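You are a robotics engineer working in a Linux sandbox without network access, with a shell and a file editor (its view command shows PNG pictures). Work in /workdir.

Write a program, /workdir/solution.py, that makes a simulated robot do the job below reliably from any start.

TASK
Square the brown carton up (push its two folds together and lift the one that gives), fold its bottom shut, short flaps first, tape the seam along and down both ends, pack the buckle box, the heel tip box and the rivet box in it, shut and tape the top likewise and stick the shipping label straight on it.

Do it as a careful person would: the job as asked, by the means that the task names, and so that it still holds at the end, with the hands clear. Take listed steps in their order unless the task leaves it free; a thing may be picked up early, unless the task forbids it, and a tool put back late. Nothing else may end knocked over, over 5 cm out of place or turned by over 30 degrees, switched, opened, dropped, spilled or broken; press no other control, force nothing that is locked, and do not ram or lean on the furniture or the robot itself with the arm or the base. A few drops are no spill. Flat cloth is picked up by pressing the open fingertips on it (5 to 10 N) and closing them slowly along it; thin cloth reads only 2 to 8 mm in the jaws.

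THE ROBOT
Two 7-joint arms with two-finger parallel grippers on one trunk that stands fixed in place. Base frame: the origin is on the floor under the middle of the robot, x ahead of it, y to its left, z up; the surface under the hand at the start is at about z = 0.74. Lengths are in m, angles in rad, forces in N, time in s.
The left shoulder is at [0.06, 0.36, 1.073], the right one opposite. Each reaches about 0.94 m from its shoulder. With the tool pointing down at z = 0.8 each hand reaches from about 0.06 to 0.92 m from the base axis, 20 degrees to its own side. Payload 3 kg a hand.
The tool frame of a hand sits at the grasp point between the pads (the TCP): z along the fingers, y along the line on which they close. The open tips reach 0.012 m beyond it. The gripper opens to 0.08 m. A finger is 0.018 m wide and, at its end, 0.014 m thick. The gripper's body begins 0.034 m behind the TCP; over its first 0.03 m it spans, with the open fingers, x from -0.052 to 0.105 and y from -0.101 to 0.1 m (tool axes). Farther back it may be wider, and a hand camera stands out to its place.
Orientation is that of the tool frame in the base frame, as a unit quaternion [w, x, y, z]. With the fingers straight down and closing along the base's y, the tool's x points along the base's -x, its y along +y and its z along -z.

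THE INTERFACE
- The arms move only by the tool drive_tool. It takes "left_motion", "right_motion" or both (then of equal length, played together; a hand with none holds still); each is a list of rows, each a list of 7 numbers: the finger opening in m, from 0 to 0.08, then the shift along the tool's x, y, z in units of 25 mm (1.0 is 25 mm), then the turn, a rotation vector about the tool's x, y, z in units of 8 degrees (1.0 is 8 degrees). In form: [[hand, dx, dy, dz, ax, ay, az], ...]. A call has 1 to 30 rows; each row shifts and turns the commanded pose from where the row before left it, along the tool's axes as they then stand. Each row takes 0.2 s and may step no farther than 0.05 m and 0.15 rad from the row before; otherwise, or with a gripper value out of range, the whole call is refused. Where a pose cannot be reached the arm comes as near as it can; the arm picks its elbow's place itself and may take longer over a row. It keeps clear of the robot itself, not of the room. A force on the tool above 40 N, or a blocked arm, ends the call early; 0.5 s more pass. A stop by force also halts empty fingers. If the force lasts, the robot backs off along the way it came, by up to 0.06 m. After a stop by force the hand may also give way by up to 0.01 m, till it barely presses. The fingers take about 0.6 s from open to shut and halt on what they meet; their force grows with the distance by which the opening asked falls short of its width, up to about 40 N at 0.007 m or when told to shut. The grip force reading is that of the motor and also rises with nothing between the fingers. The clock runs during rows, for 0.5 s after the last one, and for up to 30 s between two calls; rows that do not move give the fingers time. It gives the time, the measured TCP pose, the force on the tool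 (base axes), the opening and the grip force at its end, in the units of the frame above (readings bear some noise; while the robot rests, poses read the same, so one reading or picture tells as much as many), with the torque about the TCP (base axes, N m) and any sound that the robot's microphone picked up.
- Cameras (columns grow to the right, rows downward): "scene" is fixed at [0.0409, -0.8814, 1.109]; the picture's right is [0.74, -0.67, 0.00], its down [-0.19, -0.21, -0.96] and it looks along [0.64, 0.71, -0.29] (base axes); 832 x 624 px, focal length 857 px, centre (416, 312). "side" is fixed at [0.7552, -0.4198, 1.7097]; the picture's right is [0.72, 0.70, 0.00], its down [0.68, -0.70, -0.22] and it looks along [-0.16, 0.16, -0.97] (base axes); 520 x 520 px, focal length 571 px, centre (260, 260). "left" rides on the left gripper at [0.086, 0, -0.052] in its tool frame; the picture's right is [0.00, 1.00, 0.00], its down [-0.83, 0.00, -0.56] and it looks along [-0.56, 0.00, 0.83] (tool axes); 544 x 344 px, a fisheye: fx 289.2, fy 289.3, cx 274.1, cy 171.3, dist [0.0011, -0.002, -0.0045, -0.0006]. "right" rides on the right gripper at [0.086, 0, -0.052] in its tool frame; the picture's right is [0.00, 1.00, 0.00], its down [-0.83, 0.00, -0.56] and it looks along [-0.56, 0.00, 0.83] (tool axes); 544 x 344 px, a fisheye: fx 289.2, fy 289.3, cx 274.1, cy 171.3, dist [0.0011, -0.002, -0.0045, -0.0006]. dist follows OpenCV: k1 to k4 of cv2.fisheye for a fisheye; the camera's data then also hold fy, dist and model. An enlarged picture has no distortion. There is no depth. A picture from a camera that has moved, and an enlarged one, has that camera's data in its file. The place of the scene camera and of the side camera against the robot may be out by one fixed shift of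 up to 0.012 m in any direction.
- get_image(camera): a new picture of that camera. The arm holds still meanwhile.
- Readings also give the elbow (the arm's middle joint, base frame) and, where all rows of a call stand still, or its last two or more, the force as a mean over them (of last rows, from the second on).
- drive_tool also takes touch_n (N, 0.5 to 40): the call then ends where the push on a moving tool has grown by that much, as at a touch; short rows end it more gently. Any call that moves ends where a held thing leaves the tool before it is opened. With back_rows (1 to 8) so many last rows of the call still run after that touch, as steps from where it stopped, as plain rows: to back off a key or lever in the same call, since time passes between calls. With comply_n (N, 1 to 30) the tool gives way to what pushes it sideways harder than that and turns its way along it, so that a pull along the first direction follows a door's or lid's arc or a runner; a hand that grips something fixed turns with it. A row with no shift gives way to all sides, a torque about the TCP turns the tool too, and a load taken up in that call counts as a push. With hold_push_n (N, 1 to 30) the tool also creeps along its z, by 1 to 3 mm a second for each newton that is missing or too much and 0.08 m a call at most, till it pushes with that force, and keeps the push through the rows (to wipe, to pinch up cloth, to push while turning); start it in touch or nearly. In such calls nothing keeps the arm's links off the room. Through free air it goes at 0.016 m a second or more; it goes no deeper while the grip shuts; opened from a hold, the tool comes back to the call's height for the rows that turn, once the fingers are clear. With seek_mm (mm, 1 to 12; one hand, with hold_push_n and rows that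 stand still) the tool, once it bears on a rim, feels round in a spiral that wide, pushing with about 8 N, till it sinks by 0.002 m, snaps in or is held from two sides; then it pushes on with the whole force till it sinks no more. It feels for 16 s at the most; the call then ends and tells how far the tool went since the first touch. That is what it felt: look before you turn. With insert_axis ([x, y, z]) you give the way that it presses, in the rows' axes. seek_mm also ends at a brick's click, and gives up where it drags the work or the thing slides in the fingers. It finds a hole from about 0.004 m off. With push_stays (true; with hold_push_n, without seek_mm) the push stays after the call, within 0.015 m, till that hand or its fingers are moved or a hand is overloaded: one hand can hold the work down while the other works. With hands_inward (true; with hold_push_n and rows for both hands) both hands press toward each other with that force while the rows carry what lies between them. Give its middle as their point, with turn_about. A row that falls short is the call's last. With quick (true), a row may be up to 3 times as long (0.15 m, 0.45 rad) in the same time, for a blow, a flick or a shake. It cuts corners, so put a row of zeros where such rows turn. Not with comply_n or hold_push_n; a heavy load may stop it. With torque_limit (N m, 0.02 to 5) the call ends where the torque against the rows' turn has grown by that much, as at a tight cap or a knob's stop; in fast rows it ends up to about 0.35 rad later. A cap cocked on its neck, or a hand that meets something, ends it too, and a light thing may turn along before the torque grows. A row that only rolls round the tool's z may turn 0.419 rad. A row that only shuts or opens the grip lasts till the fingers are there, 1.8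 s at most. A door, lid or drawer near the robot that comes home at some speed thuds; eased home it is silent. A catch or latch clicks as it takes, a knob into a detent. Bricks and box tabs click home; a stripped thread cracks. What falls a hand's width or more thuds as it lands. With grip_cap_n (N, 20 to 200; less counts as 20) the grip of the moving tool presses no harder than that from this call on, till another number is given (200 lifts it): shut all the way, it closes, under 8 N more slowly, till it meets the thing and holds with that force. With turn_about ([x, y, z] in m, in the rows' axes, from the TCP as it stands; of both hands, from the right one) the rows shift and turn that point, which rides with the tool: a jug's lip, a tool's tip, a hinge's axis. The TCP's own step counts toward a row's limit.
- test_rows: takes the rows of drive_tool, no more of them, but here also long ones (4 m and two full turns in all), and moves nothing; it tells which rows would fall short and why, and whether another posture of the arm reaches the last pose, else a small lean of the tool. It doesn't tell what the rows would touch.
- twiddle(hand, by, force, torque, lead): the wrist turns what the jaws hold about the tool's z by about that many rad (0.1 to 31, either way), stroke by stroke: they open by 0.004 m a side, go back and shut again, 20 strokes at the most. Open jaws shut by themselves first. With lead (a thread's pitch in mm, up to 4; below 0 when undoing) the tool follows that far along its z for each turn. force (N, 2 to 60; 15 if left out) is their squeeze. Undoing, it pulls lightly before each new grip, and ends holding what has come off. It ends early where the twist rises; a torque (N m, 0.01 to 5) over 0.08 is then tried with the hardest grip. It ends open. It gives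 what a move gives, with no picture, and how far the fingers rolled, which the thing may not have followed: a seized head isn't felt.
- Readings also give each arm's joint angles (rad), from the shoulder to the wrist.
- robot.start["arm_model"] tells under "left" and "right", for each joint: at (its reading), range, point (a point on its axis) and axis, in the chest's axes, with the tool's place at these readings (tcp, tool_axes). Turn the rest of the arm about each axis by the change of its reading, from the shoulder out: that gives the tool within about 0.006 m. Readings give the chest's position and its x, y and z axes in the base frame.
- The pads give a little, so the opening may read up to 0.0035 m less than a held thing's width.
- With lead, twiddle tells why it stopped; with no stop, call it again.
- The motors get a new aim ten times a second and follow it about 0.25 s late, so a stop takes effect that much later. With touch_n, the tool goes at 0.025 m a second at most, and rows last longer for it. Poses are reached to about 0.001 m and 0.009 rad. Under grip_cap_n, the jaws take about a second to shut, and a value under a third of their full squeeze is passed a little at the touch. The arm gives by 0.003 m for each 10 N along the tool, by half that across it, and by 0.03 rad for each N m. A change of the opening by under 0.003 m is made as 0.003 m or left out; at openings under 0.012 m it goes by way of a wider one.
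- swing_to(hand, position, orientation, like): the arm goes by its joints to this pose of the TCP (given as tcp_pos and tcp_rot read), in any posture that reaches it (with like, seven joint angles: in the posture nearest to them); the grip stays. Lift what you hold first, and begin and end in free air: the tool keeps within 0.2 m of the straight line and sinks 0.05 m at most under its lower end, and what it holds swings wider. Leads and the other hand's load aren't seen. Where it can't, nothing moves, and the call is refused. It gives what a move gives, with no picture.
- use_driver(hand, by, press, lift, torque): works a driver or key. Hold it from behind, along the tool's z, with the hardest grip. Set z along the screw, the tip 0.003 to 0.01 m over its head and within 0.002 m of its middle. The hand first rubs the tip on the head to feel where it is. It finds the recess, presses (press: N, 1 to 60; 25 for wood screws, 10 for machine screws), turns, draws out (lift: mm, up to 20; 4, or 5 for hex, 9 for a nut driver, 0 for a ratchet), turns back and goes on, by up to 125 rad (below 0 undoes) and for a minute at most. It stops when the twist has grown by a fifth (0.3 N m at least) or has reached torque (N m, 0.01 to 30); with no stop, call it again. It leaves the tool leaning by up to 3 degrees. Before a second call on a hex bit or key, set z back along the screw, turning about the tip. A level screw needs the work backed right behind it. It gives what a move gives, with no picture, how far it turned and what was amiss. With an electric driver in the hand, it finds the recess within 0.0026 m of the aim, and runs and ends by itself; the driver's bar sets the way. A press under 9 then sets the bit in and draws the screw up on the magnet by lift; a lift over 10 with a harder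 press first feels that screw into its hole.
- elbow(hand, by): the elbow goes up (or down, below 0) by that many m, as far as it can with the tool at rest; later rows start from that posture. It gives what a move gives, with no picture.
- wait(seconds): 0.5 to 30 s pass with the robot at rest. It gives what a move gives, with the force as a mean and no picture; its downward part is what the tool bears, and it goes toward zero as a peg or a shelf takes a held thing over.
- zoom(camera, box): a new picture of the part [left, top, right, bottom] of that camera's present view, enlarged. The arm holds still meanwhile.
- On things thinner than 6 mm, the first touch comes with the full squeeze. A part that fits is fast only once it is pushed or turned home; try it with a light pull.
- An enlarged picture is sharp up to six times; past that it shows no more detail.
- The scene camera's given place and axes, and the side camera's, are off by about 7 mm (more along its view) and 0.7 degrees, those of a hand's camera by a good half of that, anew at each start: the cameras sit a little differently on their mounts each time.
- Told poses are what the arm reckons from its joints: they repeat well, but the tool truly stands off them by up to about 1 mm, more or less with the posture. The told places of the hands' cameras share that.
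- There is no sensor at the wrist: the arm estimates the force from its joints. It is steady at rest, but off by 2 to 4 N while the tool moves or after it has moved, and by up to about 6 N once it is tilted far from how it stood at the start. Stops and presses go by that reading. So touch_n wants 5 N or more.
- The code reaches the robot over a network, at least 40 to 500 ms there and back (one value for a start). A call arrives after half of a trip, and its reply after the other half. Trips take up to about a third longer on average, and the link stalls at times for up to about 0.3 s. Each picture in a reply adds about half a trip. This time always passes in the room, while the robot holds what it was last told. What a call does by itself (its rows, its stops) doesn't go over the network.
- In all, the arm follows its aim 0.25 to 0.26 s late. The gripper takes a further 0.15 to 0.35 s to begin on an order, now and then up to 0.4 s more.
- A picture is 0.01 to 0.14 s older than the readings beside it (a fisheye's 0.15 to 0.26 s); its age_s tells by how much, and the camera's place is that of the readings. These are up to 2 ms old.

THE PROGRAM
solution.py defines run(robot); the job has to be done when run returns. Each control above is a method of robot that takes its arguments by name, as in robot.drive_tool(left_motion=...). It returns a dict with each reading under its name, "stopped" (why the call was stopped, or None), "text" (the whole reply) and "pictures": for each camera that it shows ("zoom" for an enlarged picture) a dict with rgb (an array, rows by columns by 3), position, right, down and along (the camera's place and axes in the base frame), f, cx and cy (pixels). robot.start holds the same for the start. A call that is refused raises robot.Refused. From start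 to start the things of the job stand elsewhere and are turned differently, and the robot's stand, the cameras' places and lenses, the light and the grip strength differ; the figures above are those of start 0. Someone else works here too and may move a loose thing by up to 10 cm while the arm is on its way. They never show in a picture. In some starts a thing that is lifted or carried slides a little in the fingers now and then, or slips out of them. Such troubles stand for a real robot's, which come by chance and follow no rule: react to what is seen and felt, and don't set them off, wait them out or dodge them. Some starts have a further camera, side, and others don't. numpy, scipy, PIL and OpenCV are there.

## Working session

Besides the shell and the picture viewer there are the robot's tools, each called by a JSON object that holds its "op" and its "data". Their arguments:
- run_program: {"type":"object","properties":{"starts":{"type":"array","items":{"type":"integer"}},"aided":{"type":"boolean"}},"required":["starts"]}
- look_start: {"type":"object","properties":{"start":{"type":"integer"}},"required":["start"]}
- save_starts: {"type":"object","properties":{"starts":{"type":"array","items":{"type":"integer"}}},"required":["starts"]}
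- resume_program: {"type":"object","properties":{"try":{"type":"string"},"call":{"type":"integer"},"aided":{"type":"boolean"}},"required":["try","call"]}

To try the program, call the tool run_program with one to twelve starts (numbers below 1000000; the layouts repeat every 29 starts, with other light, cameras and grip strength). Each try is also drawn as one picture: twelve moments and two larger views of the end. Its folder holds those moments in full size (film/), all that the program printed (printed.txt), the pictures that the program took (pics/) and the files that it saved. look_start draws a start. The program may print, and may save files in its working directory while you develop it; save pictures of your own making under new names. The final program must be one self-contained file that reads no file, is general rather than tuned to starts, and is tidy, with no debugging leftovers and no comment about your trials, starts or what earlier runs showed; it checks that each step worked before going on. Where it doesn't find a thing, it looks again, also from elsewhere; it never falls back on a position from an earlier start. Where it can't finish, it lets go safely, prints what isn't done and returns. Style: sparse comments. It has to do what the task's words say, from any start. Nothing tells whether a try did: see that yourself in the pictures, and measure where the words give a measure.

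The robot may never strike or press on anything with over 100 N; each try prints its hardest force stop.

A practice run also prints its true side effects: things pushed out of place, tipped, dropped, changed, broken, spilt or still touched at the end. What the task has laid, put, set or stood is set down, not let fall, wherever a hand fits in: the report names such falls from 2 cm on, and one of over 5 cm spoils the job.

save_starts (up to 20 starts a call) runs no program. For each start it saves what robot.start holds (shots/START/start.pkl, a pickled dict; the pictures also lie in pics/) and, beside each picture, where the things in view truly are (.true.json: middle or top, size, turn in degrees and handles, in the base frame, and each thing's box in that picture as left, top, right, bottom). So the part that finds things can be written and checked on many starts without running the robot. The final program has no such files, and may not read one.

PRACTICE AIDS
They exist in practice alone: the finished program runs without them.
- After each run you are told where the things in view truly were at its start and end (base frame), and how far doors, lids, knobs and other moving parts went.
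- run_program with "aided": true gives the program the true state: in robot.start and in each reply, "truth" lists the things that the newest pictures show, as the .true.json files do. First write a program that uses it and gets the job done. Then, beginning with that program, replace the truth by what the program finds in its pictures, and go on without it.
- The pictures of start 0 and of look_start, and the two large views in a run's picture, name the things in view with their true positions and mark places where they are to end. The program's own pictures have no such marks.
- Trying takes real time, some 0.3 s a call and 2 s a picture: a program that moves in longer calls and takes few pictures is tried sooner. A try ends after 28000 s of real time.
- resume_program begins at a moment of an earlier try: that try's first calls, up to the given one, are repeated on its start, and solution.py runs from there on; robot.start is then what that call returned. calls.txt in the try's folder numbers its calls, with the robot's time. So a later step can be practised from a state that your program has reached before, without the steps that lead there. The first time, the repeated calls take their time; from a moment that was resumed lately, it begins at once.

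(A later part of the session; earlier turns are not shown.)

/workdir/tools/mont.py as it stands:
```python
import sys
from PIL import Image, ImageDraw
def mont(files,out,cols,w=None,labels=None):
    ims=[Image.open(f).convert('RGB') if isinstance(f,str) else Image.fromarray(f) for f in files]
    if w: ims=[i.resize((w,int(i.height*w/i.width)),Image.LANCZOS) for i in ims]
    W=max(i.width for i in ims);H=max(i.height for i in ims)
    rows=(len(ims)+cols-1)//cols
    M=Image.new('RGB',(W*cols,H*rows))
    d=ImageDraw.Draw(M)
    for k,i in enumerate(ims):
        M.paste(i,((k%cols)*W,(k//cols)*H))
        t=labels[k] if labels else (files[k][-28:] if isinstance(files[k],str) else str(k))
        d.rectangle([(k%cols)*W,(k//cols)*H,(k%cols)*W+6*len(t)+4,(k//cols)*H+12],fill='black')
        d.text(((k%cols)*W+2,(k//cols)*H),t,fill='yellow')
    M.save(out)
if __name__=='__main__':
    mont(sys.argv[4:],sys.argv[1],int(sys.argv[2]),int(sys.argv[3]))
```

View /workdir/v/m.png

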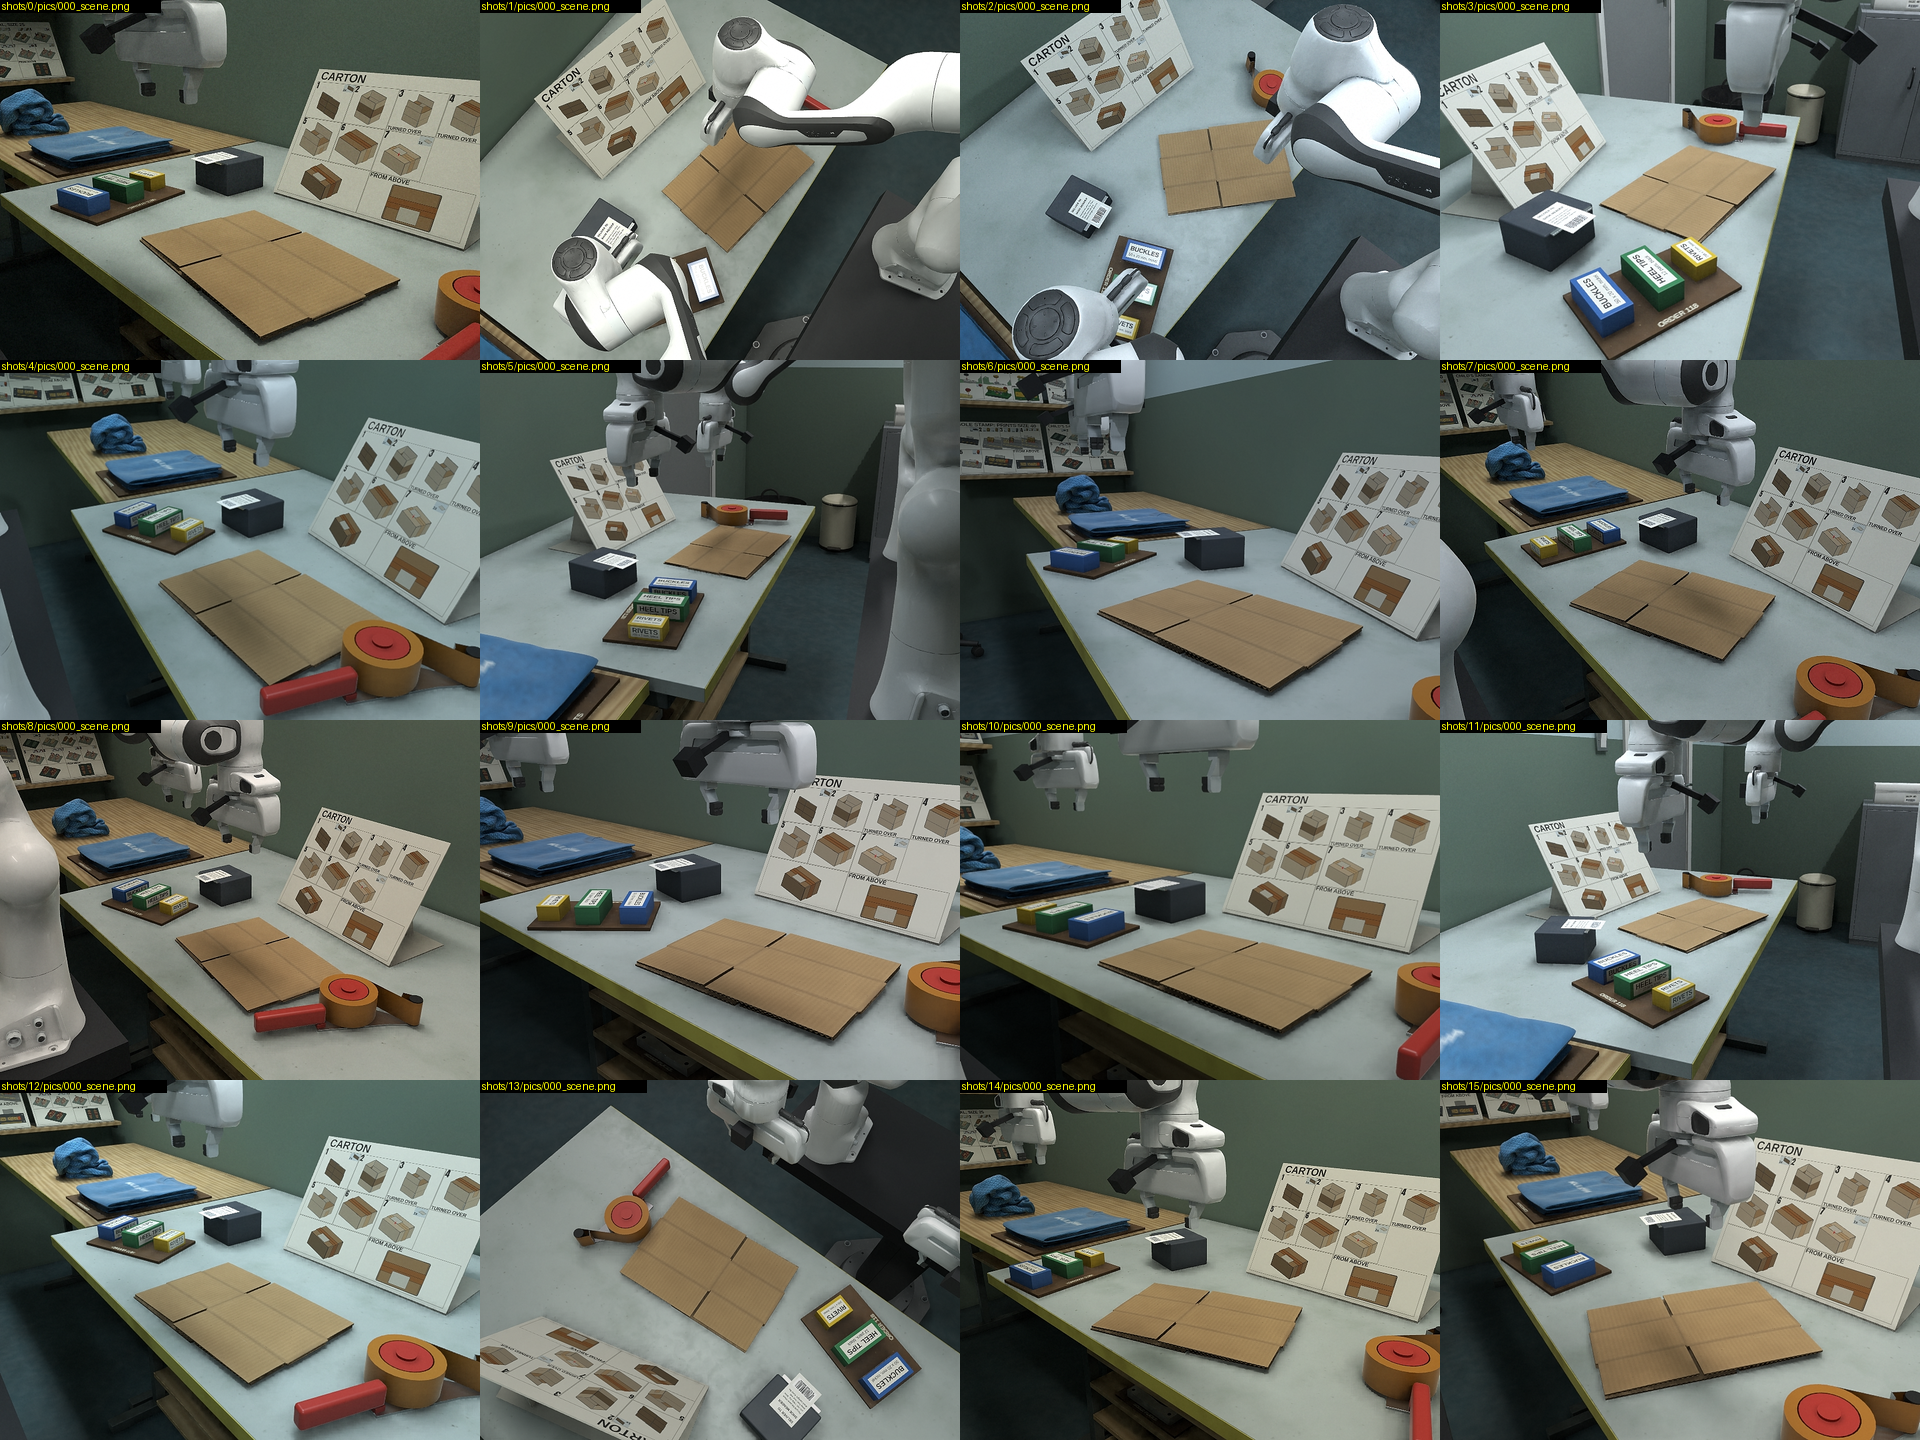

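View /workdir/v/m2.png

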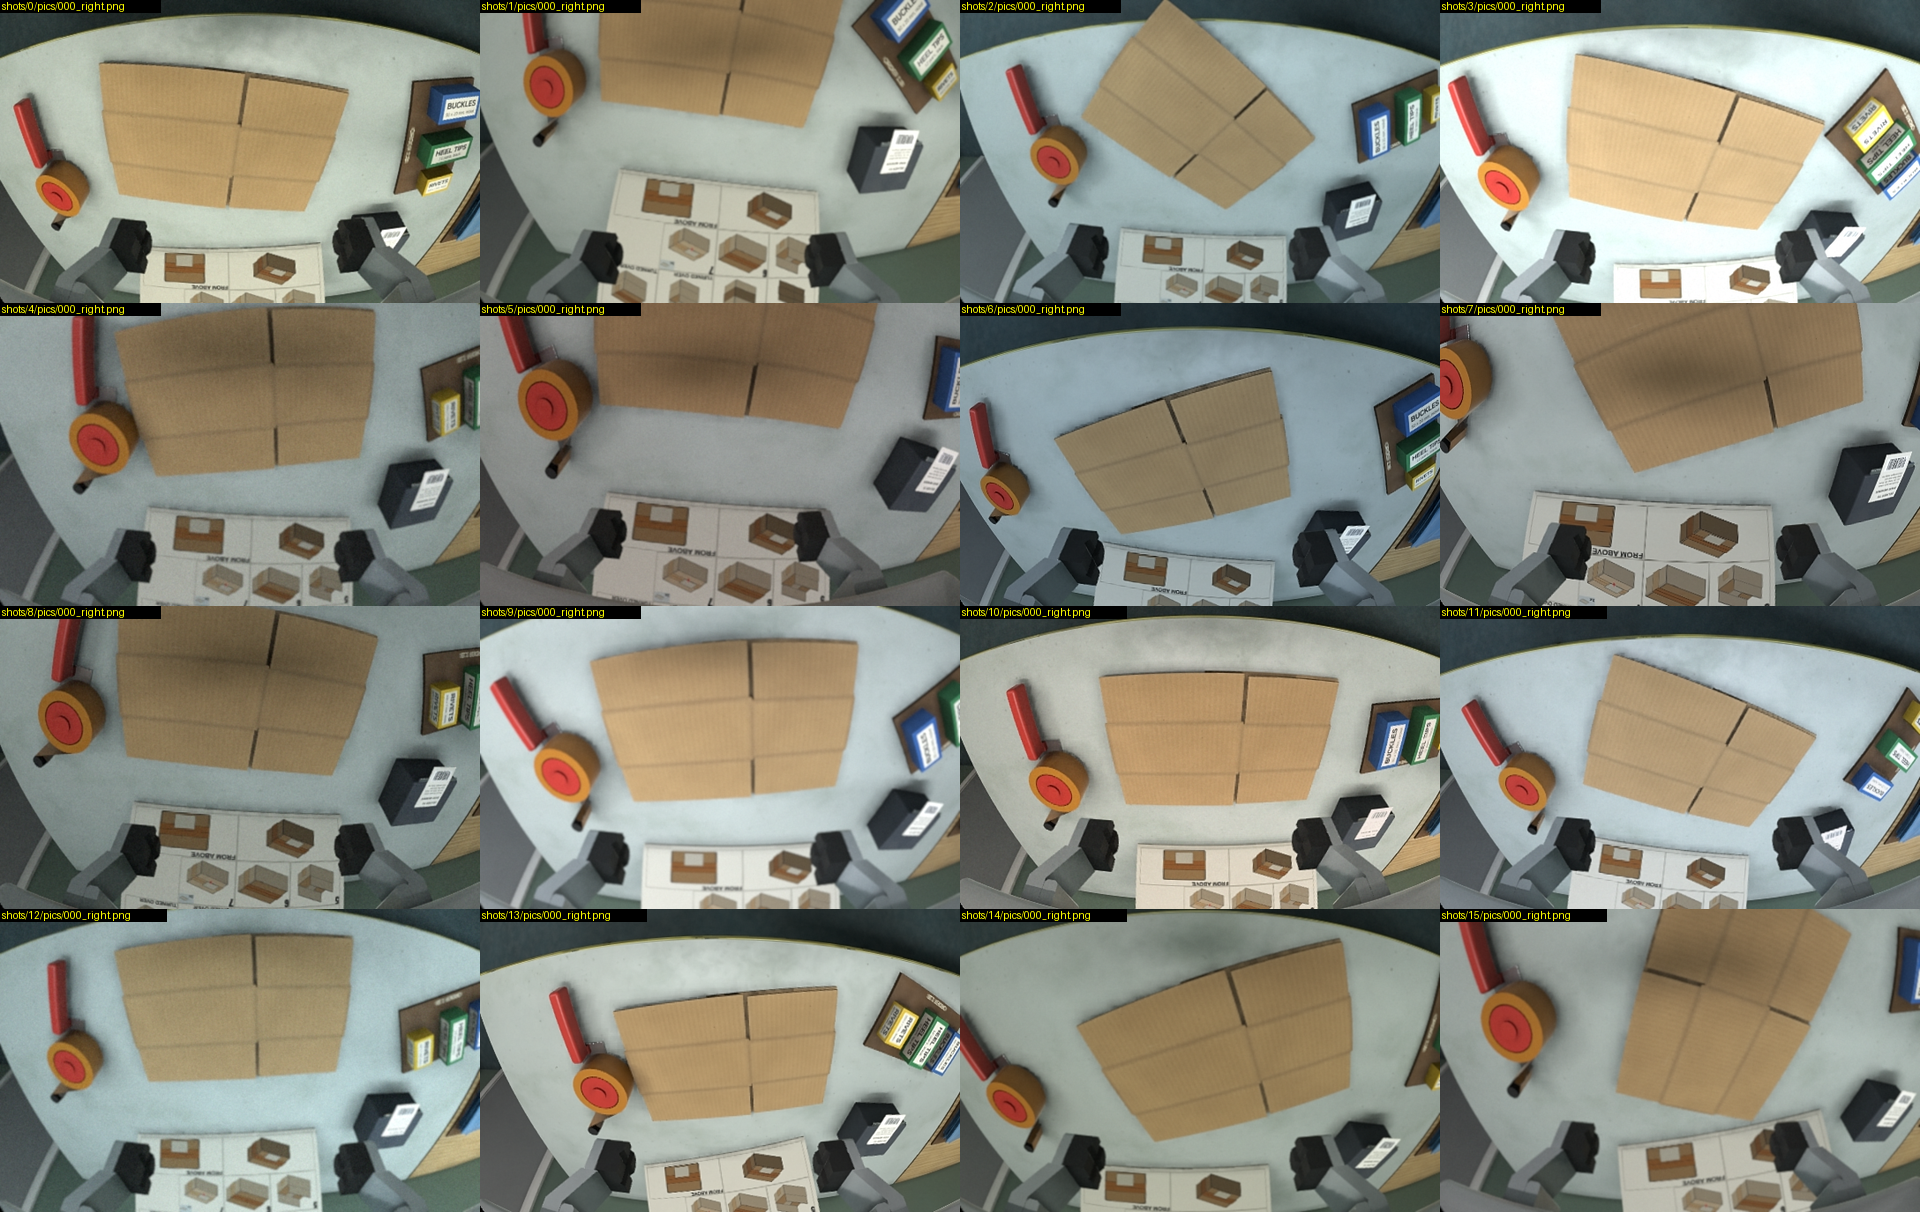

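```bash
cd /workdir; python3 - <<'E'
import json,glob,pickle
names=set()
for s in range(32):
    T={}
    for f in glob.glob(f'/workdir/shots/{s}/pics/*.true.json'):
        for t in json.load(open(f))['things']: T[t['name']]=t
    names|=set(T)
    d=pickle.load(open(f'/workdir/shots/{s}/start.pkl','rb'))
    def g(n):
        t=T.get(n)
        return '-' if not t else '(%.3f %.3f %.3f|%4d)'%(*t.get('centre',t.get('top')),t['yaw'])
    print(s,len(d['pictures']),'C',g('brown carton'),'B',g('order board'),'L',g('shipping label'),'G',[(g(n),T[n]['size']) for n in T if 'tape' in n], 'sc',d['pictures']['scene']['position'].round(2))
print(names)
for s in (1,2,3):
    T={}
    for f in glob.glob(f'/workdir/shots/{s}/pics/*.true.json'):
        for t in json.load(open(f))['things']: T[t['name']]=t
    for n in T:
        if 'tape' in n or 'sheet' in n: print(T[n])
E
```

```text
0 4 C (0.550 -0.288 0.742| -98) B (0.521 0.038 0.744|  11) L (0.722 -0.034 0.815| -91) G [] sc [ 0.04 -0.88  1.11]
1 4 C (0.535 -0.223 0.742|-100) B (0.500 0.058 0.744|  53) L (0.678 0.031 0.815| -88) G [] sc [0.3  0.15 2.02]
2 4 C (0.618 -0.352 0.742|-131) B (0.531 0.006 0.744| 116) L (0.731 -0.064 0.815| -76) G [] sc [ 0.37 -0.03  1.71]
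3 4 C (0.605 -0.227 0.742|-106) B (0.546 0.052 0.744|-125) L (0.728 -0.001 0.815|-101) G [] sc [0.33 0.54 1.23]
4 4 C (0.500 -0.195 0.742| -84) B (0.454 0.137 0.744| -63) L (0.634 0.051 0.815| -84) G [] sc [ 0.15 -0.83  1.19]
5 4 C (0.560 -0.158 0.742| -97) B (0.577 0.209 0.744|  98) L (0.728 0.115 0.815|-101) G [] sc [0.15 1.07 1.26]
6 4 C (0.592 -0.236 0.742| -72) B (0.549 0.142 0.744|  33) L (0.743 0.025 0.815| -97) G [] sc [ 0.26 -0.9   1.04]
7 4 C (0.536 -0.047 0.742| -70) B (0.530 0.284 0.744| 180) L (0.705 0.144 0.815| -83) G [] sc [ 0.09 -0.74  1.22]
8 4 C (0.533 -0.328 0.742| -98) B (0.473 0.016 0.744| -73) L (0.646 -0.057 0.815| -92) G [] sc [-0.11 -1.18  1.33]
9 4 C (0.681 -0.133 0.742| -86) B (0.640 0.192 0.744| 131) L (0.835 0.174 0.815|-102) G [] sc [ 0.1  -0.64  1.13]
10 4 C (0.545 -0.255 0.742| -90) B (0.509 0.059 0.744| 100) L (0.682 -0.010 0.815| -90) G [] sc [-0.03 -0.79  1.03]
11 4 C (0.672 -0.234 0.742|-112) B (0.619 0.126 0.744| 157) L (0.816 -0.004 0.815| -73) G [] sc [0.23 0.94 1.2 ]
12 4 C (0.556 -0.243 0.742| -87) B (0.564 0.105 0.744| -67) L (0.748 0.014 0.815| -91) G [] sc [ 0.12 -0.9   1.19]
13 4 C (0.542 -0.286 0.742| -83) B (0.471 0.016 0.744|-106) L (0.675 -0.028 0.815| -96) G [('(0.549 -0.607 0.769|   4)', [0.307, 0.125, 0.058])] sc [ 0.84 -0.08  1.75]
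14 4 C (0.611 -0.153 0.742| -70) B (0.573 0.196 0.744|   4) L (0.808 0.078 0.815|-104) G [] sc [ 0.05 -0.79  1.16]
15 4 C (0.494 -0.224 0.742| -16) B - L (0.708 0.114 0.815|-102) G [] sc [ 0.17 -0.82  1.21]
16 4 C (0.596 -0.113 0.742| -79) B (0.523 0.187 0.744|-129) L (0.697 0.163 0.815| -91) G [] sc [ 0.18 -0.8   1.11]
17 4 C (0.601 -0.119 0.742| -70) B (0.614 0.169 0.744|-102) L (0.773 0.079 0.815| -87) G [] sc [ 0.1  -0.62  1.19]
18 4 C (0.510 -0.240 0.742| -58) B (0.508 0.121 0.744|  71) L (0.689 0.058 0.815| -94) G [] sc [ 0.14 -0.91  1.18]
19 4 C (0.687 -0.181 0.742| -80) B (0.627 0.143 0.744|  73) L (0.796 0.044 0.815| -85) G [] sc [ 0.28 -1.2   1.24]
20 4 C (0.561 -0.236 0.742| -82) B (0.538 0.070 0.744| 140) L (0.731 -0.106 0.815|-104) G [] sc [ 0.02 -0.82  1.16]
21 4 C (0.630 -0.336 0.742| -71) B (0.597 -0.033 0.744| -98) L (0.780 -0.049 0.815|-105) G [] sc [ 0.38 -1.08  1.07]
22 4 C (0.661 -0.242 0.742|-101) B (0.618 0.063 0.744| 102) L (0.809 0.053 0.815| -80) G [] sc [-0.07 -1.08  1.15]
23 4 C (0.541 -0.257 0.742| -86) B (0.500 -0.016 0.744|-158) L (0.686 -0.011 0.815| -89) G [('(0.559 -0.651 0.769|  14)', [0.307, 0.125, 0.058])] sc [-0.16  0.3   1.11]
24 4 C (0.644 -0.294 0.742| -56) B (0.616 0.104 0.744|  79) L (0.777 -0.017 0.815|-112) G [] sc [ 0.6  -1.03  1.16]
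25 4 C (0.560 -0.177 0.742| -57) B (0.535 0.110 0.744|   7) L (0.726 0.076 0.815| -77) G [('(0.602 -0.536 0.769| -18)', [0.307, 0.125, 0.058])] sc [ 0.09 -0.73  1.18]
26 4 C - B (0.591 0.027 0.744|  42) L (0.782 -0.060 0.815| -90) G [] sc [ 0.13 -0.73  1.25]
27 4 C (0.669 -0.262 0.742| -83) B (0.606 0.028 0.744| 109) L (0.785 0.032 0.815|-115) G [] sc [ 0.04 -1.12  1.33]
28 4 C (0.601 -0.193 0.742| -91) B (0.549 0.156 0.744| 129) L (0.726 -0.022 0.815| -83) G [] sc [ 0.02 -1.08  1.27]
29 4 C (0.550 -0.288 0.742| -98) B - L (0.722 -0.034 0.815| -91) G [] sc [0.06 0.84 1.25]
30 4 C (0.535 -0.223 0.742|-100) B (0.500 0.058 0.744|  53) L (0.678 0.031 0.815| -88) G [] sc [0.16 0.54 1.15]
31 4 C (0.618 -0.352 0.742|-131) B (0.531 0.006 0.744| 116) L (0.731 -0.064 0.815| -76) G [] sc [0.36 0.55 1.09]
{'label feeder', 'red tape gun', 'brown carton front bottom flap', 'folded blue t-shirt', 'rivet box', 'brown carton right top flap', 'brown carton inside', 'heel tip box', 'brown carton front top flap', 'brown carton back bottom flap', 'shipping label', 'brown carton right bottom flap', 'brown carton right wall', 'brown carton back wall', 'buckle box', 'brown carton left top flap', 'order board', 'brown carton back top flap', 'brown carton left bottom flap', 'brown carton left wall', 'brown carton'}
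```

```bash
cd /workdir; mkdir -p dev; cat > dev/base.py <<'E'
import numpy as np, cv2, time, pickle
from scipy.spatial.transform import Rotation as Rot
np.set_printoptions(precision=4, suppress=True, linewidth=200)
def A(*a): return np.array(a,float)
def unit(v): v=np.asarray(v,float); return v/np.linalg.norm(v)
def quat2R(q): return Rot.from_quat([q[1],q[2],q[3],q[0]]).as_matrix()
def R2quat(R): q=Rot.from_matrix(R).as_quat(); return [q[3],q[0],q[1],q[2]]
def rot(axis,deg): return Rot.from_rotvec(unit(axis)*np.radians(deg)).as_matrix()
def Rz(d): return rot([0,0,1],d)
DOWN=np.diag([-1.,1,-1])
def frame(z,y):
    z=unit(z); y=np.asarray(y,float); y=unit(y-z*(y@z)); return np.column_stack([np.cross(y,z),y,z])
class Bot:
    def __init__(s,robot):
        s.r=robot; s.last=robot.start; s.cmd={}; s.w={}
        for h in('left','right'):
            s.sync(h); s.w[h]=min(0.08,s.last[h+'_width'])
    def pose(s,h): return np.array(s.last[h+'_tcp_pos']),quat2R(s.last[h+'_tcp_rot'])
    def sync(s,h): s.cmd[h]=s.pose(h)
    def rows(s,h,path):
        p,R=s.cmd[h]; out=[]
        for q,Q,w in path:
            d=R.T@(q-p)/0.025; a=Rot.from_matrix(R.T@Q).as_rotvec()/np.radians(8)
            out.append([float(w),*map(float,d),*map(float,a)]); p,R=q,Q
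        return out
    def line(s,h,p,R=None,w=None,step=0.04,turn=0.13,n=None):
        p0,R0=s.cmd[h]; p=p0 if p is None else np.asarray(p,float); R=R0 if R is None else R; w=s.w[h] if w is None else w
        rv=Rot.from_matrix(R0.T@R).as_rotvec()
        n=n or max(1,int(np.ceil(max(np.linalg.norm(p-p0)/step,np.linalg.norm(rv)/turn))))
        return [(p0+(p-p0)*k/n,R0@Rot.from_rotvec(rv*k/n).as_matrix(),w) for k in range(1,n+1)]
    def play(s,paths,**kw):
        n=max(len(p) for p in paths.values())
        paths={h:p+[p[-1]]*(n-len(p)) for h,p in paths.items()}
        for i in range(0,n,30):
            r=s.r.drive_tool(**{h+'_motion':s.rows(h,p[i:i+30]) for h,p in paths.items()},**kw)
            s.last=r
            for h,p in paths.items():
                q=p[i:i+30][-1]; s.cmd[h]=(q[0],q[1]); s.w[h]=q[2]
            if r['stopped']:
                print('STOP',r['stopped'])
                for h in paths: s.sync(h)
                break
        return r
    def move(s,h,p=None,R=None,w=None,step=0.04,turn=0.13,**kw):
        return s.play({h:s.line(h,p,R,w,step,turn)},**kw)
    def show(s,tag=''):
        r=s.last
        for h in('left','right'):
            p,R=s.pose(h)
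            print(tag,h,p,'err',(p-s.cmd[h][0])*1000,round(np.degrees(Rot.from_matrix(R.T@s.cmd[h][1]).magnitude()),1),'F',r[h+'_contact_force'],'w',r[h+'_width'],'q',r[h+'_joint angles'])
E
cat > dev/e1.py <<'E'
def run(robot):
    b=Bot(robot)
    print(robot.start['text'][-1500:])
    print(robot.start.get('truth'))
    r=robot.zoom(camera='scene',box=[470,110,832,440]); print(r['text'])
    r=robot.zoom(camera='scene',box=[510,130,700,290])
    r=robot.zoom(camera='scene',box=[660,150,832,290])
    r=robot.zoom(camera='side',box=[0,360,160,520])
    r=b.move('right',[0.5,-0.62,0.95],DOWN); print(r['text']); print(list(r), list(r['pictures']))
    b.show()
    r=robot.get_image(camera='right'); print(r['text']); print(r.get('truth'))
    r=b.move('right',[0.62,-0.62,0.87],DOWN); r=robot.get_image(camera='right')
    r=b.move('right',[0.58,-0.6,0.87],Rz(90)@DOWN); r=robot.get_image(camera='right');b.show()
    r=b.move('right',[0.58,-0.66,0.87],Rz(-90)@DOWN); r=robot.get_image(camera='right');b.show()
    r=robot.test_rows(right_motion=[[0.08,0,0,1,0,0,0],[0.08,-40,0,1,0,0,0]]); print(r)
E
cat dev/base.py dev/e1.py > solution.py
```

```text
(no output)
```

{"op": "run_program", "data": {"starts": [0], "aided": true}}

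```text
start 0: the program ran to its end; ended at 16 s after 13 calls; force stops 0; side effects: none; picture: runs/003_start0/film.png
truly, at the start (base frame, m): brown carton middle [0.55, -0.288, 0.742], turned -98.0 degrees; buckle box middle [0.436, 0.031, 0.766], turned 101.0 degrees; brown carton inside top [0.509, -0.282, 0.818], turned -98.0 degrees; heel tip box middle [0.522, 0.048, 0.767], turned 101.0 degrees; rivet box middle [0.604, 0.064, 0.764], turned 101.0 degrees; shipping label middle [0.722, -0.034, 0.815], turned -91.0 degrees; brown carton front bottom flap middle [0.465, -0.275, 0.742], turned to 0.0 degrees (shut 90.0, open 0.0); brown carton left bottom flap middle [0.473, -0.246, 0.748], turned to 0.0 degrees (shut 90.0, open 0.0); brown carton back bottom flap middle [0.444, -0.424, 0.751], turned to 0.0 degrees (shut 90.0, open 0.0); brown carton right bottom flap middle [0.443, -0.454, 0.744], turned to -0.0 degrees (shut 90.0, open 0.0); brown carton left wall middle [0.555, -0.258, 0.748], turned to 2.0 degrees (shut 90.0, open 0.0); brown carton back wall middle [0.529, -0.436, 0.751], turned to 178.0 degrees (shut 90.0, open 0.0); brown carton right wall middle [0.525, -0.466, 0.744], turned to 2.0 degrees (shut 90.0, open 0.0); order board middle [0.521, 0.038, 0.744], turned 11.0 degrees; brown carton left top flap middle [0.636, -0.269, 0.748], turned to 0.0 degrees (shut 90.0, open 0.0); brown carton front top flap middle [0.636, -0.3, 0.742], turned to 0.0 degrees (shut 90.0, open 0.0)
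truly, at the end (base frame, m): brown carton middle [0.55, -0.288, 0.742], turned -98.0 degrees; buckle box middle [0.436, 0.031, 0.766], turned 101.0 degrees; brown carton inside top [0.509, -0.282, 0.818], turned -98.0 degrees; heel tip box middle [0.522, 0.048, 0.767], turned 101.0 degrees; rivet box middle [0.604, 0.064, 0.764], turned 101.0 degrees; shipping label middle [0.722, -0.034, 0.815], turned -91.0 degrees; red tape gun middle [0.58, -0.684, 0.769], turned -4.0 degrees; brown carton right top flap middle [0.607, -0.477, 0.744], turned to -0.0 degrees (shut 90.0, open 0.0); brown carton right wall middle [0.525, -0.466, 0.744], turned to 2.0 degrees (shut 90.0, open 0.0); brown carton back top flap middle [0.615, -0.448, 0.751], turned to 0.0 degrees (shut 90.0, open 0.0); brown carton back wall middle [0.529, -0.436, 0.751], turned to 178.0 degrees (shut 90.0, open 0.0); brown carton right bottom flap middle [0.443, -0.454, 0.744], turned to -0.0 degrees (shut 90.0, open 0.0); brown carton back bottom flap middle [0.444, -0.424, 0.751], turned to 0.0 degrees (shut 90.0, open 0.0); order board middle [0.521, 0.038, 0.744], turned 11.0 degrees; label feeder middle [0.76, -0.035, 0.777], turned -91.0 degrees; brown carton front top flap middle [0.636, -0.3, 0.742], turned to 0.0 degrees (shut 90.0, open 0.0)
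truly, parts that move: brown carton front bottom flap turns from 90 (shut) to 0 (open) degrees: 0 at the start, 0 to 0 on the way, 0 at the end; brown carton left bottom flap turns from 90 (shut) to 0 (open) degrees: 0 at the start, 0 to 0 on the way, 0 at the end; brown carton back bottom flap turns from 90 (shut) to 0 (open) degrees: 0 at the start, 0 to 0 on the way, 0 at the end; brown carton right bottom flap turns from 90 (shut) to 0 (open) degrees: -0 at the start, -0 to -0 on the way, -0 at the end; brown carton left wall turns from 90 (shut) to 0 (open) degrees: 2 at the start, 2 to 2 on the way, 2 at the end; brown carton back wall turns from 90 (shut) to 0 (open) degrees: 178 at the start, 178 to 178 on the way, 178 at the end; brown carton right wall turns from 90 (shut) to 0 (open) degrees: 2 at the start, 2 to 2 on the way, 2 at the end; brown carton left top flap turns from 90 (shut) to 0 (open) degrees: 0 at the start, 0 to 0 on the way, 0 at the end
 [0.509, -0.282, 0.818], 'size': [0.198, 0.138], 'yaw': -98.0}, {'name': 'heel tip box', 'centre': [0.522, 0.048, 0.767], 'size': [0.11, 0.048, 0.038], 'yaw': 101.0, 'tilt': 0, 'foot_top_z': [0.748, 0.786]}, {'name': 'rivet box', 'centre': [0.604, 0.064, 0.764], 'size': [0.07, 0.045, 0.032], 'yaw': 101.0, 'tilt': 0, 'foot_top_z': [0.748, 0.78]}, {'name': 'shipping label', 'centre': [0.722, -0.034, 0.815], 'size': [0.06, 0.09, 0.0], 'yaw': -91.0, 'tilt': 0, 'foot_top_z': [0.814, 0.816]}, {'name': 'red tape gun', 'centre': [0.58, -0.684, 0.769], 'size': [0.307, 0.125, 0.058], 'yaw': -4.0, 'tilt': 0, 'foot_top_z': [0.74, 0.798], 'handles': [[0.485, -0.695, 0.769]]}, {'name': 'brown carton right top flap', 'centre': [0.607, -0.477, 0.744], 'handles': [[0.636, -0.482, 0.744]], 'moves': 'turns', 'axis': [-0.14, -0.99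, 0.03], 'pivot': [0.569, -0.472, 0.744], 'now': -0.0, 'shut_open': [90.0, 0.0]}, {'name': 'brown carton right wall', 'centre': [0.525, -0.466, 0.744], 'moves': 'turns', 'axis': [-0.99, 0.14, 0.0], 'pivot': [0.535, -0.392, 0.743], 'now': 2.0, 'shut_open': [90.0, 0.0]}, {'name': 'brown carton back top flap', 'centre': [0.615, -0.448, 0.751], 'handles': [[0.644, -0.452, 0.751]], 'moves': 'turns', 'axis': [0.14, 0.99, 0.0], 'pivot': [0.577, -0.443, 0.751], 'now': 0.0, 'shut_open': [90.0, 0.0]}, {'name': 'brown carton back wall', 'centre': [0.529, -0.436, 0.751], 'moves': 'turns', 'axis': [-0.99, 0.14, 0.0], 'pivot': [0.514, -0.54, 0.749], 'now': 178.0, 'shut_open': [90.0, 0.0]}, {'name': 'brown carton right bottom flap', 'centre': [0.443, -0.454, 0.744], 'handles': [[0.417, -0.426, 0.744]], 'moves': 'turns', 'axis': [0.14, 0.99, -0.03], 'pivot': [0.481, -0.46, 0.744], 'now': -0.0, 'shut_open': [90.0, 0.0]}, {'name': 'brown carton back bottom flap', 'centre': [0.444, -0.424, 0.751], 'handles': [[0.409, -0.453, 0.751]], 'moves': 'turns', 'axis': [-0.14, -0.99, 0.0], 'pivot': [0.482, -0.429, 0.751], 'now': 0.0, 'shut_open': [90.0, 0.0]}, {'name': 'order board', 'centre': [0.521, 0.038, 0.744], 'size': [0.24, 0.15, 0.008], 'yaw': 11.0, 'tilt': 0, 'foot_top_z': [0.74, 0.748]}, {'name': 'label feeder', 'centre': [0.76, -0.035, 0.777], 'size': [0.12, 0.118, 0.075], 'yaw': -91.0, 'tilt': 0, 'foot_top_z': [0.74, 0.815]}, {'name': 'brown carton front top flap', 'centre': [0.636, -0.3, 0.742], 'handles': [[0.665, -0.304, 0.742]], 'moves': 'turns', 'axis': [-0.14, -0.99, 0.0], 'pivot': [0.598, -0.294, 0.742], 'now': 0.0, 'shut_open': [90.0, 0.0]}], 'pictures': {}}
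```

```bash
cd /workdir; ls -R runs/003_start0; cat runs/003_start0/calls.txt; cut -c1-400 runs/003_start0/printed.txt
```

```text
runs/003_start0:
calls.txt
film
film.png
pics
printed.txt
solution.py

runs/003_start0/film:
00_0s.png
01_0s.png
02_6s.png
03_6s.png
04_6s.png
05_6s.png
06_16s.png
07_16s.png
08_16s.png
09_16s.png
10_16s.png
11_16s.png

runs/003_start0/pics:
000_left.json
000_left.png
000_right.json
000_right.png
000_scene.json
000_scene.png
000_side.json
000_side.png
001_zoom.json
001_zoom.png
002_zoom.json
002_zoom.png
003_zoom.json
003_zoom.png
004_zoom.json
004_zoom.png
006_right.json
006_right.png
009_right.json
009_right.png
011_right.json
011_right.png
014_right.json
014_right.png
1 0.2 s zoom
2 0.5 s zoom
3 0.9 s zoom
4 1.2 s zoom
5 3.8 s drive_tool
6 4.1 s get_image
7 5.7 s drive_tool
8 6.0 s get_image
9 9.6 s drive_tool
10 9.9 s get_image
11 15.8 s drive_tool
12 16.0 s get_image
13 16.4 s test_rows
clock: 0.0
left_tcp_pos: [0.5507, 0.032, 1.0861]
left_tcp_rot: [0.0, -0.001, 1.0, 0.0]
left_contact_force: [0.0, 0.0, 0.0]
left_ft_torque: [0.0, 0.0, 0.0]
left_width: 0.0801
left_grasp_force: 0.0
left_joint angles: [0.464, 0.119, 0.133, 1.881, -0.017, 1.143, 0.602]
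left_elbow: [0.1609, 0.2972, 1.3771]
right_tcp_pos: [0.4085, -0.3222, 1.0164]
right_tcp_rot: [-0.001, -0.003, 1.0, -0.002]
right_contact_force: [0.0, 0.0, 0.0]
right_ft_torque: [0.0, 0.0, 0.0]
right_width: 0.0801
right_grasp_force: 0.1
right_joint angles: [0.031, -0.553, 0.079, 2.758, 0.049, 0.935, 0.065]
right_elbow: [-0.0359, -0.3561, 1.3851]
chest position: [0.0, 0.0001, 1.0729]
chest axes: [[1.0, 0.0004, 0.0], [-0.0004, 1.0, 0.0], [0.0, 0.0, 1.0]]
[{'name': 'brown carton', 'centre': [0.55, -0.288, 0.742], 'size': [0.21, 0.096, 0.004], 'yaw': -98.0, 'tilt': 0, 'foot_top_z': [0.74, 0.743]}, {'name': 'buckle box', 'centre': [0.436, 0.031, 0.766], 'size': [0.1, 0.052, 0.036], 'yaw': 101.0, 'tilt': 0, 'foot_top_z': [0.748, 0.784]}, {'name': 'brown carton inside', 'top': [0.509, -0.282, 0.818], 'size': [0.198, 0.138], 'yaw': -98.0}, {'name': 'hee
1.89 times; it has an f, cx and cy of its own
clock: 3.8
left_tcp_pos: [0.5509, 0.0315, 1.086]
left_tcp_rot: [0.0, -0.001, 1.0, 0.0]
left_contact_force: [0.5, 0.9, -1.1]
left_ft_torque: [-0.06, 0.07, -0.08]
left_width: 0.0801
left_grasp_force: 0.0
left_joint angles: [0.463, 0.119, 0.133, 1.881, -0.017, 1.143, 0.602]
left_elbow: [0.1609, 0.2972, 1.3771]
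right_tcp_pos: [0.4992, -0.6206, 0.9494]
right_tcp_rot: [-0.001, 0.0, 1.0, 0.0]
right_contact_force: [-0.2, 0.0, -0.2]
right_ft_torque: [-0.32, 0.06, 0.2]
right_width: 0.0801
right_grasp_force: 0.0
right_joint angles: [-0.229, 0.065, -0.307, 2.335, 0.028, 0.745, -0.557]
right_elbow: [0.1508, -0.4071, 1.383]
right joints allow a turn about the tool's z of: [2.618, -2.967]
chest position: [0.0001, -0.0001, 1.0729]
chest axes: [[1.0, 0.0, -0.0001], [0.0, 1.0, 0.0001], [0.0001, -0.0001, 1.0]]
['stopped', 'text', 'clock', 'left_tcp_pos', 'left_tcp_rot', 'left_contact_force', 'left_ft_torque', 'left_width', 'left_grasp_force', 'left_joint angles', 'left_elbow', 'right_tcp_pos', 'right_tcp_rot', 'right_contact_force', 'right_ft_torque', 'right_width', 'right_grasp_force', 'right_joint angles', 'right_elbow', "right joints allow a turn about the tool's z of", 'chest position', 'chest axes'
 left [0.5509 0.0315 1.086 ] err [ 0.2 -0.5 -0.1] 0.0 F [0.5, 0.9, -1.1] w 0.0801 q [0.463, 0.119, 0.133, 1.881, -0.017, 1.143, 0.602]
 right [ 0.4992 -0.6206  0.9494] err [-0.8 -0.6 -0.6] 0.1 F [-0.2, 0.0, -0.2] w 0.0801 q [-0.229, 0.065, -0.307, 2.335, 0.028, 0.745, -0.557]
taken
[{'name': 'brown carton', 'centre': [0.55, -0.288, 0.742], 'size': [0.21, 0.096, 0.004], 'yaw': -98.0, 'tilt': 0, 'foot_top_z': [0.74, 0.743]}, {'name': 'buckle box', 'centre': [0.436, 0.031, 0.766], 'size': [0.1, 0.052, 0.036], 'yaw': 101.0, 'tilt': 0, 'foot_top_z': [0.748, 0.784]}, {'name': 'brown carton inside', 'top': [0.509, -0.282, 0.818], 'size': [0.198, 0.138], 'yaw': -98.0}, {'name': 'hee
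 left [0.5507 0.0317 1.086 ] err [ 0.  -0.3 -0.1] 0.0 F [1.1, 0.8, -1.2] w 0.0801 q [0.463, 0.119, 0.133, 1.881, -0.017, 1.143, 0.602]
 right [ 0.5801 -0.6002  0.8696] err [ 0.1 -0.2 -0.4] 0.3 F [-0.2, -0.3, 0.0] w 0.0801 q [-0.483, 0.372, 0.051, 2.136, -0.033, 0.639, -1.981]
 left [0.5506 0.0317 1.0861] err [-0.1 -0.3  0. ] 0.0 F [0.6, 0.6, -1.2] w 0.0801 q [0.463, 0.119, 0.133, 1.881, -0.017, 1.143, 0.602]
 right [ 0.5794 -0.6596  0.8697] err [-0.6  0.4 -0.3] 0.3 F [-1.1, 0.8, -0.5] w 0.0801 q [-0.056, 0.487, -0.48, 2.025, 0.34, 0.705, 0.827]
{'stopped': None, 'text': 'right hand would fall short: row 2 (row 2: the arm is stretched; short by 0.683 m and 0.0 rad; no clear posture reaches the last pose from here)', 'right hand would fall short': 'row 2 (row 2: the arm is stretched; short by 0.683 m and 0.0 rad; no clear posture reaches the last pose from here)', 'truth': [{'name': 'brown carton', 'centre': [0.55, -0.288, 0.742], 'size': 
```

View /workdir/runs/003_start0/film.png

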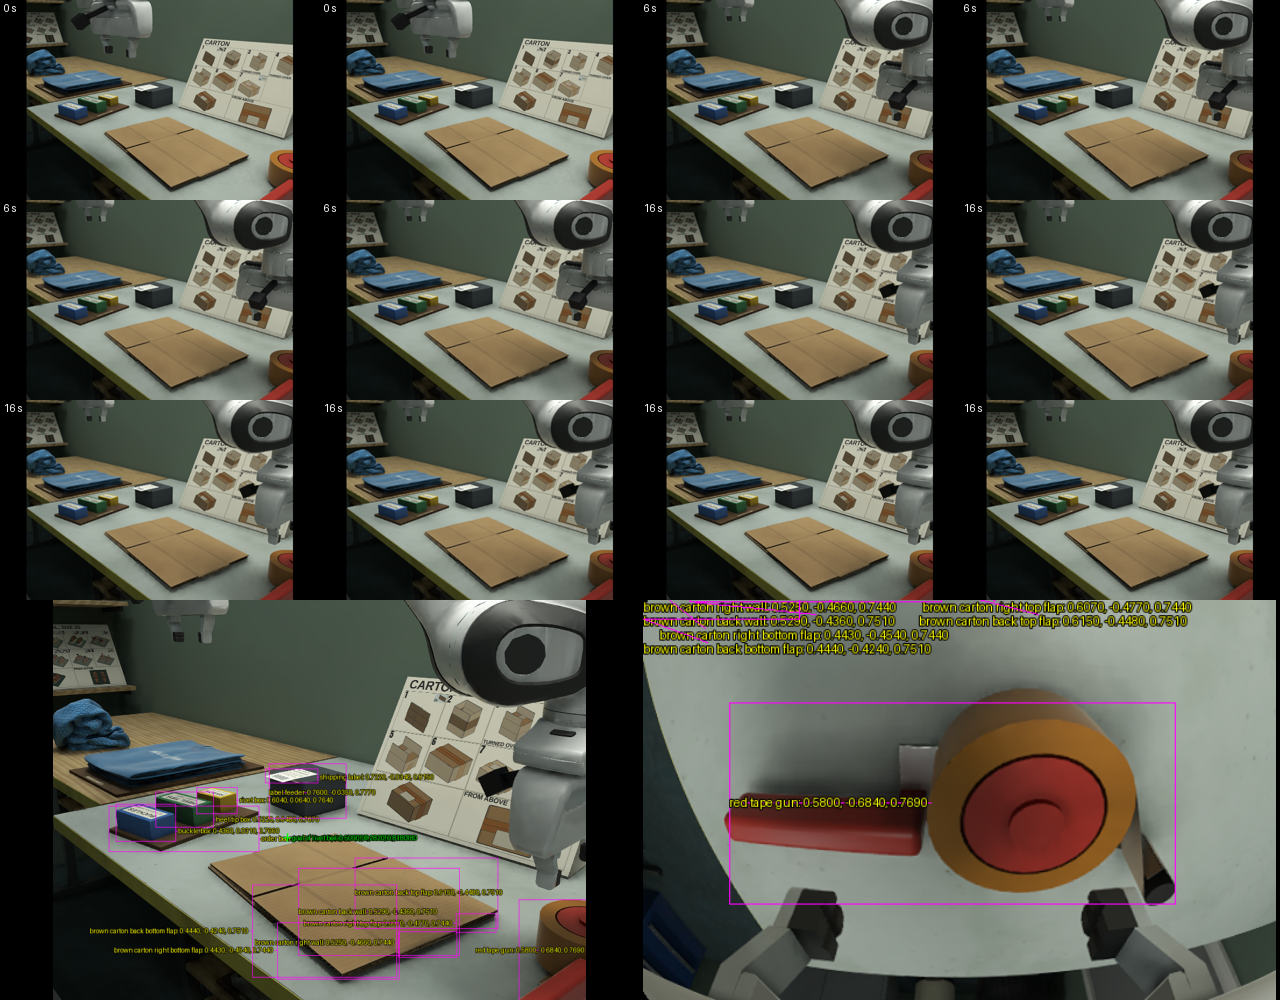

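```bash
cd /workdir; P=runs/003_start0/pics; python3 tools/mont.py v/m.png 2 900 $P/002_zoom.png $P/003_zoom.png $P/001_zoom.png $P/004_zoom.png;  python3 tools/mont.py v/m2.png 2 900 $P/006_right.png $P/009_right.png $P/011_right.png $P/014_right.png; cat $P/001_zoom.json
```

```text
{"position": [0.0409, -0.8814, 1.109], "right": [0.7429, -0.6694, 0.0], "down": [-0.1926, -0.2137, -0.9577], "along": [0.6411, 0.7115, -0.2877], "f": 1620.9, "cx": 45.4, "cy": 382.0, "age_s": 0.026}
```

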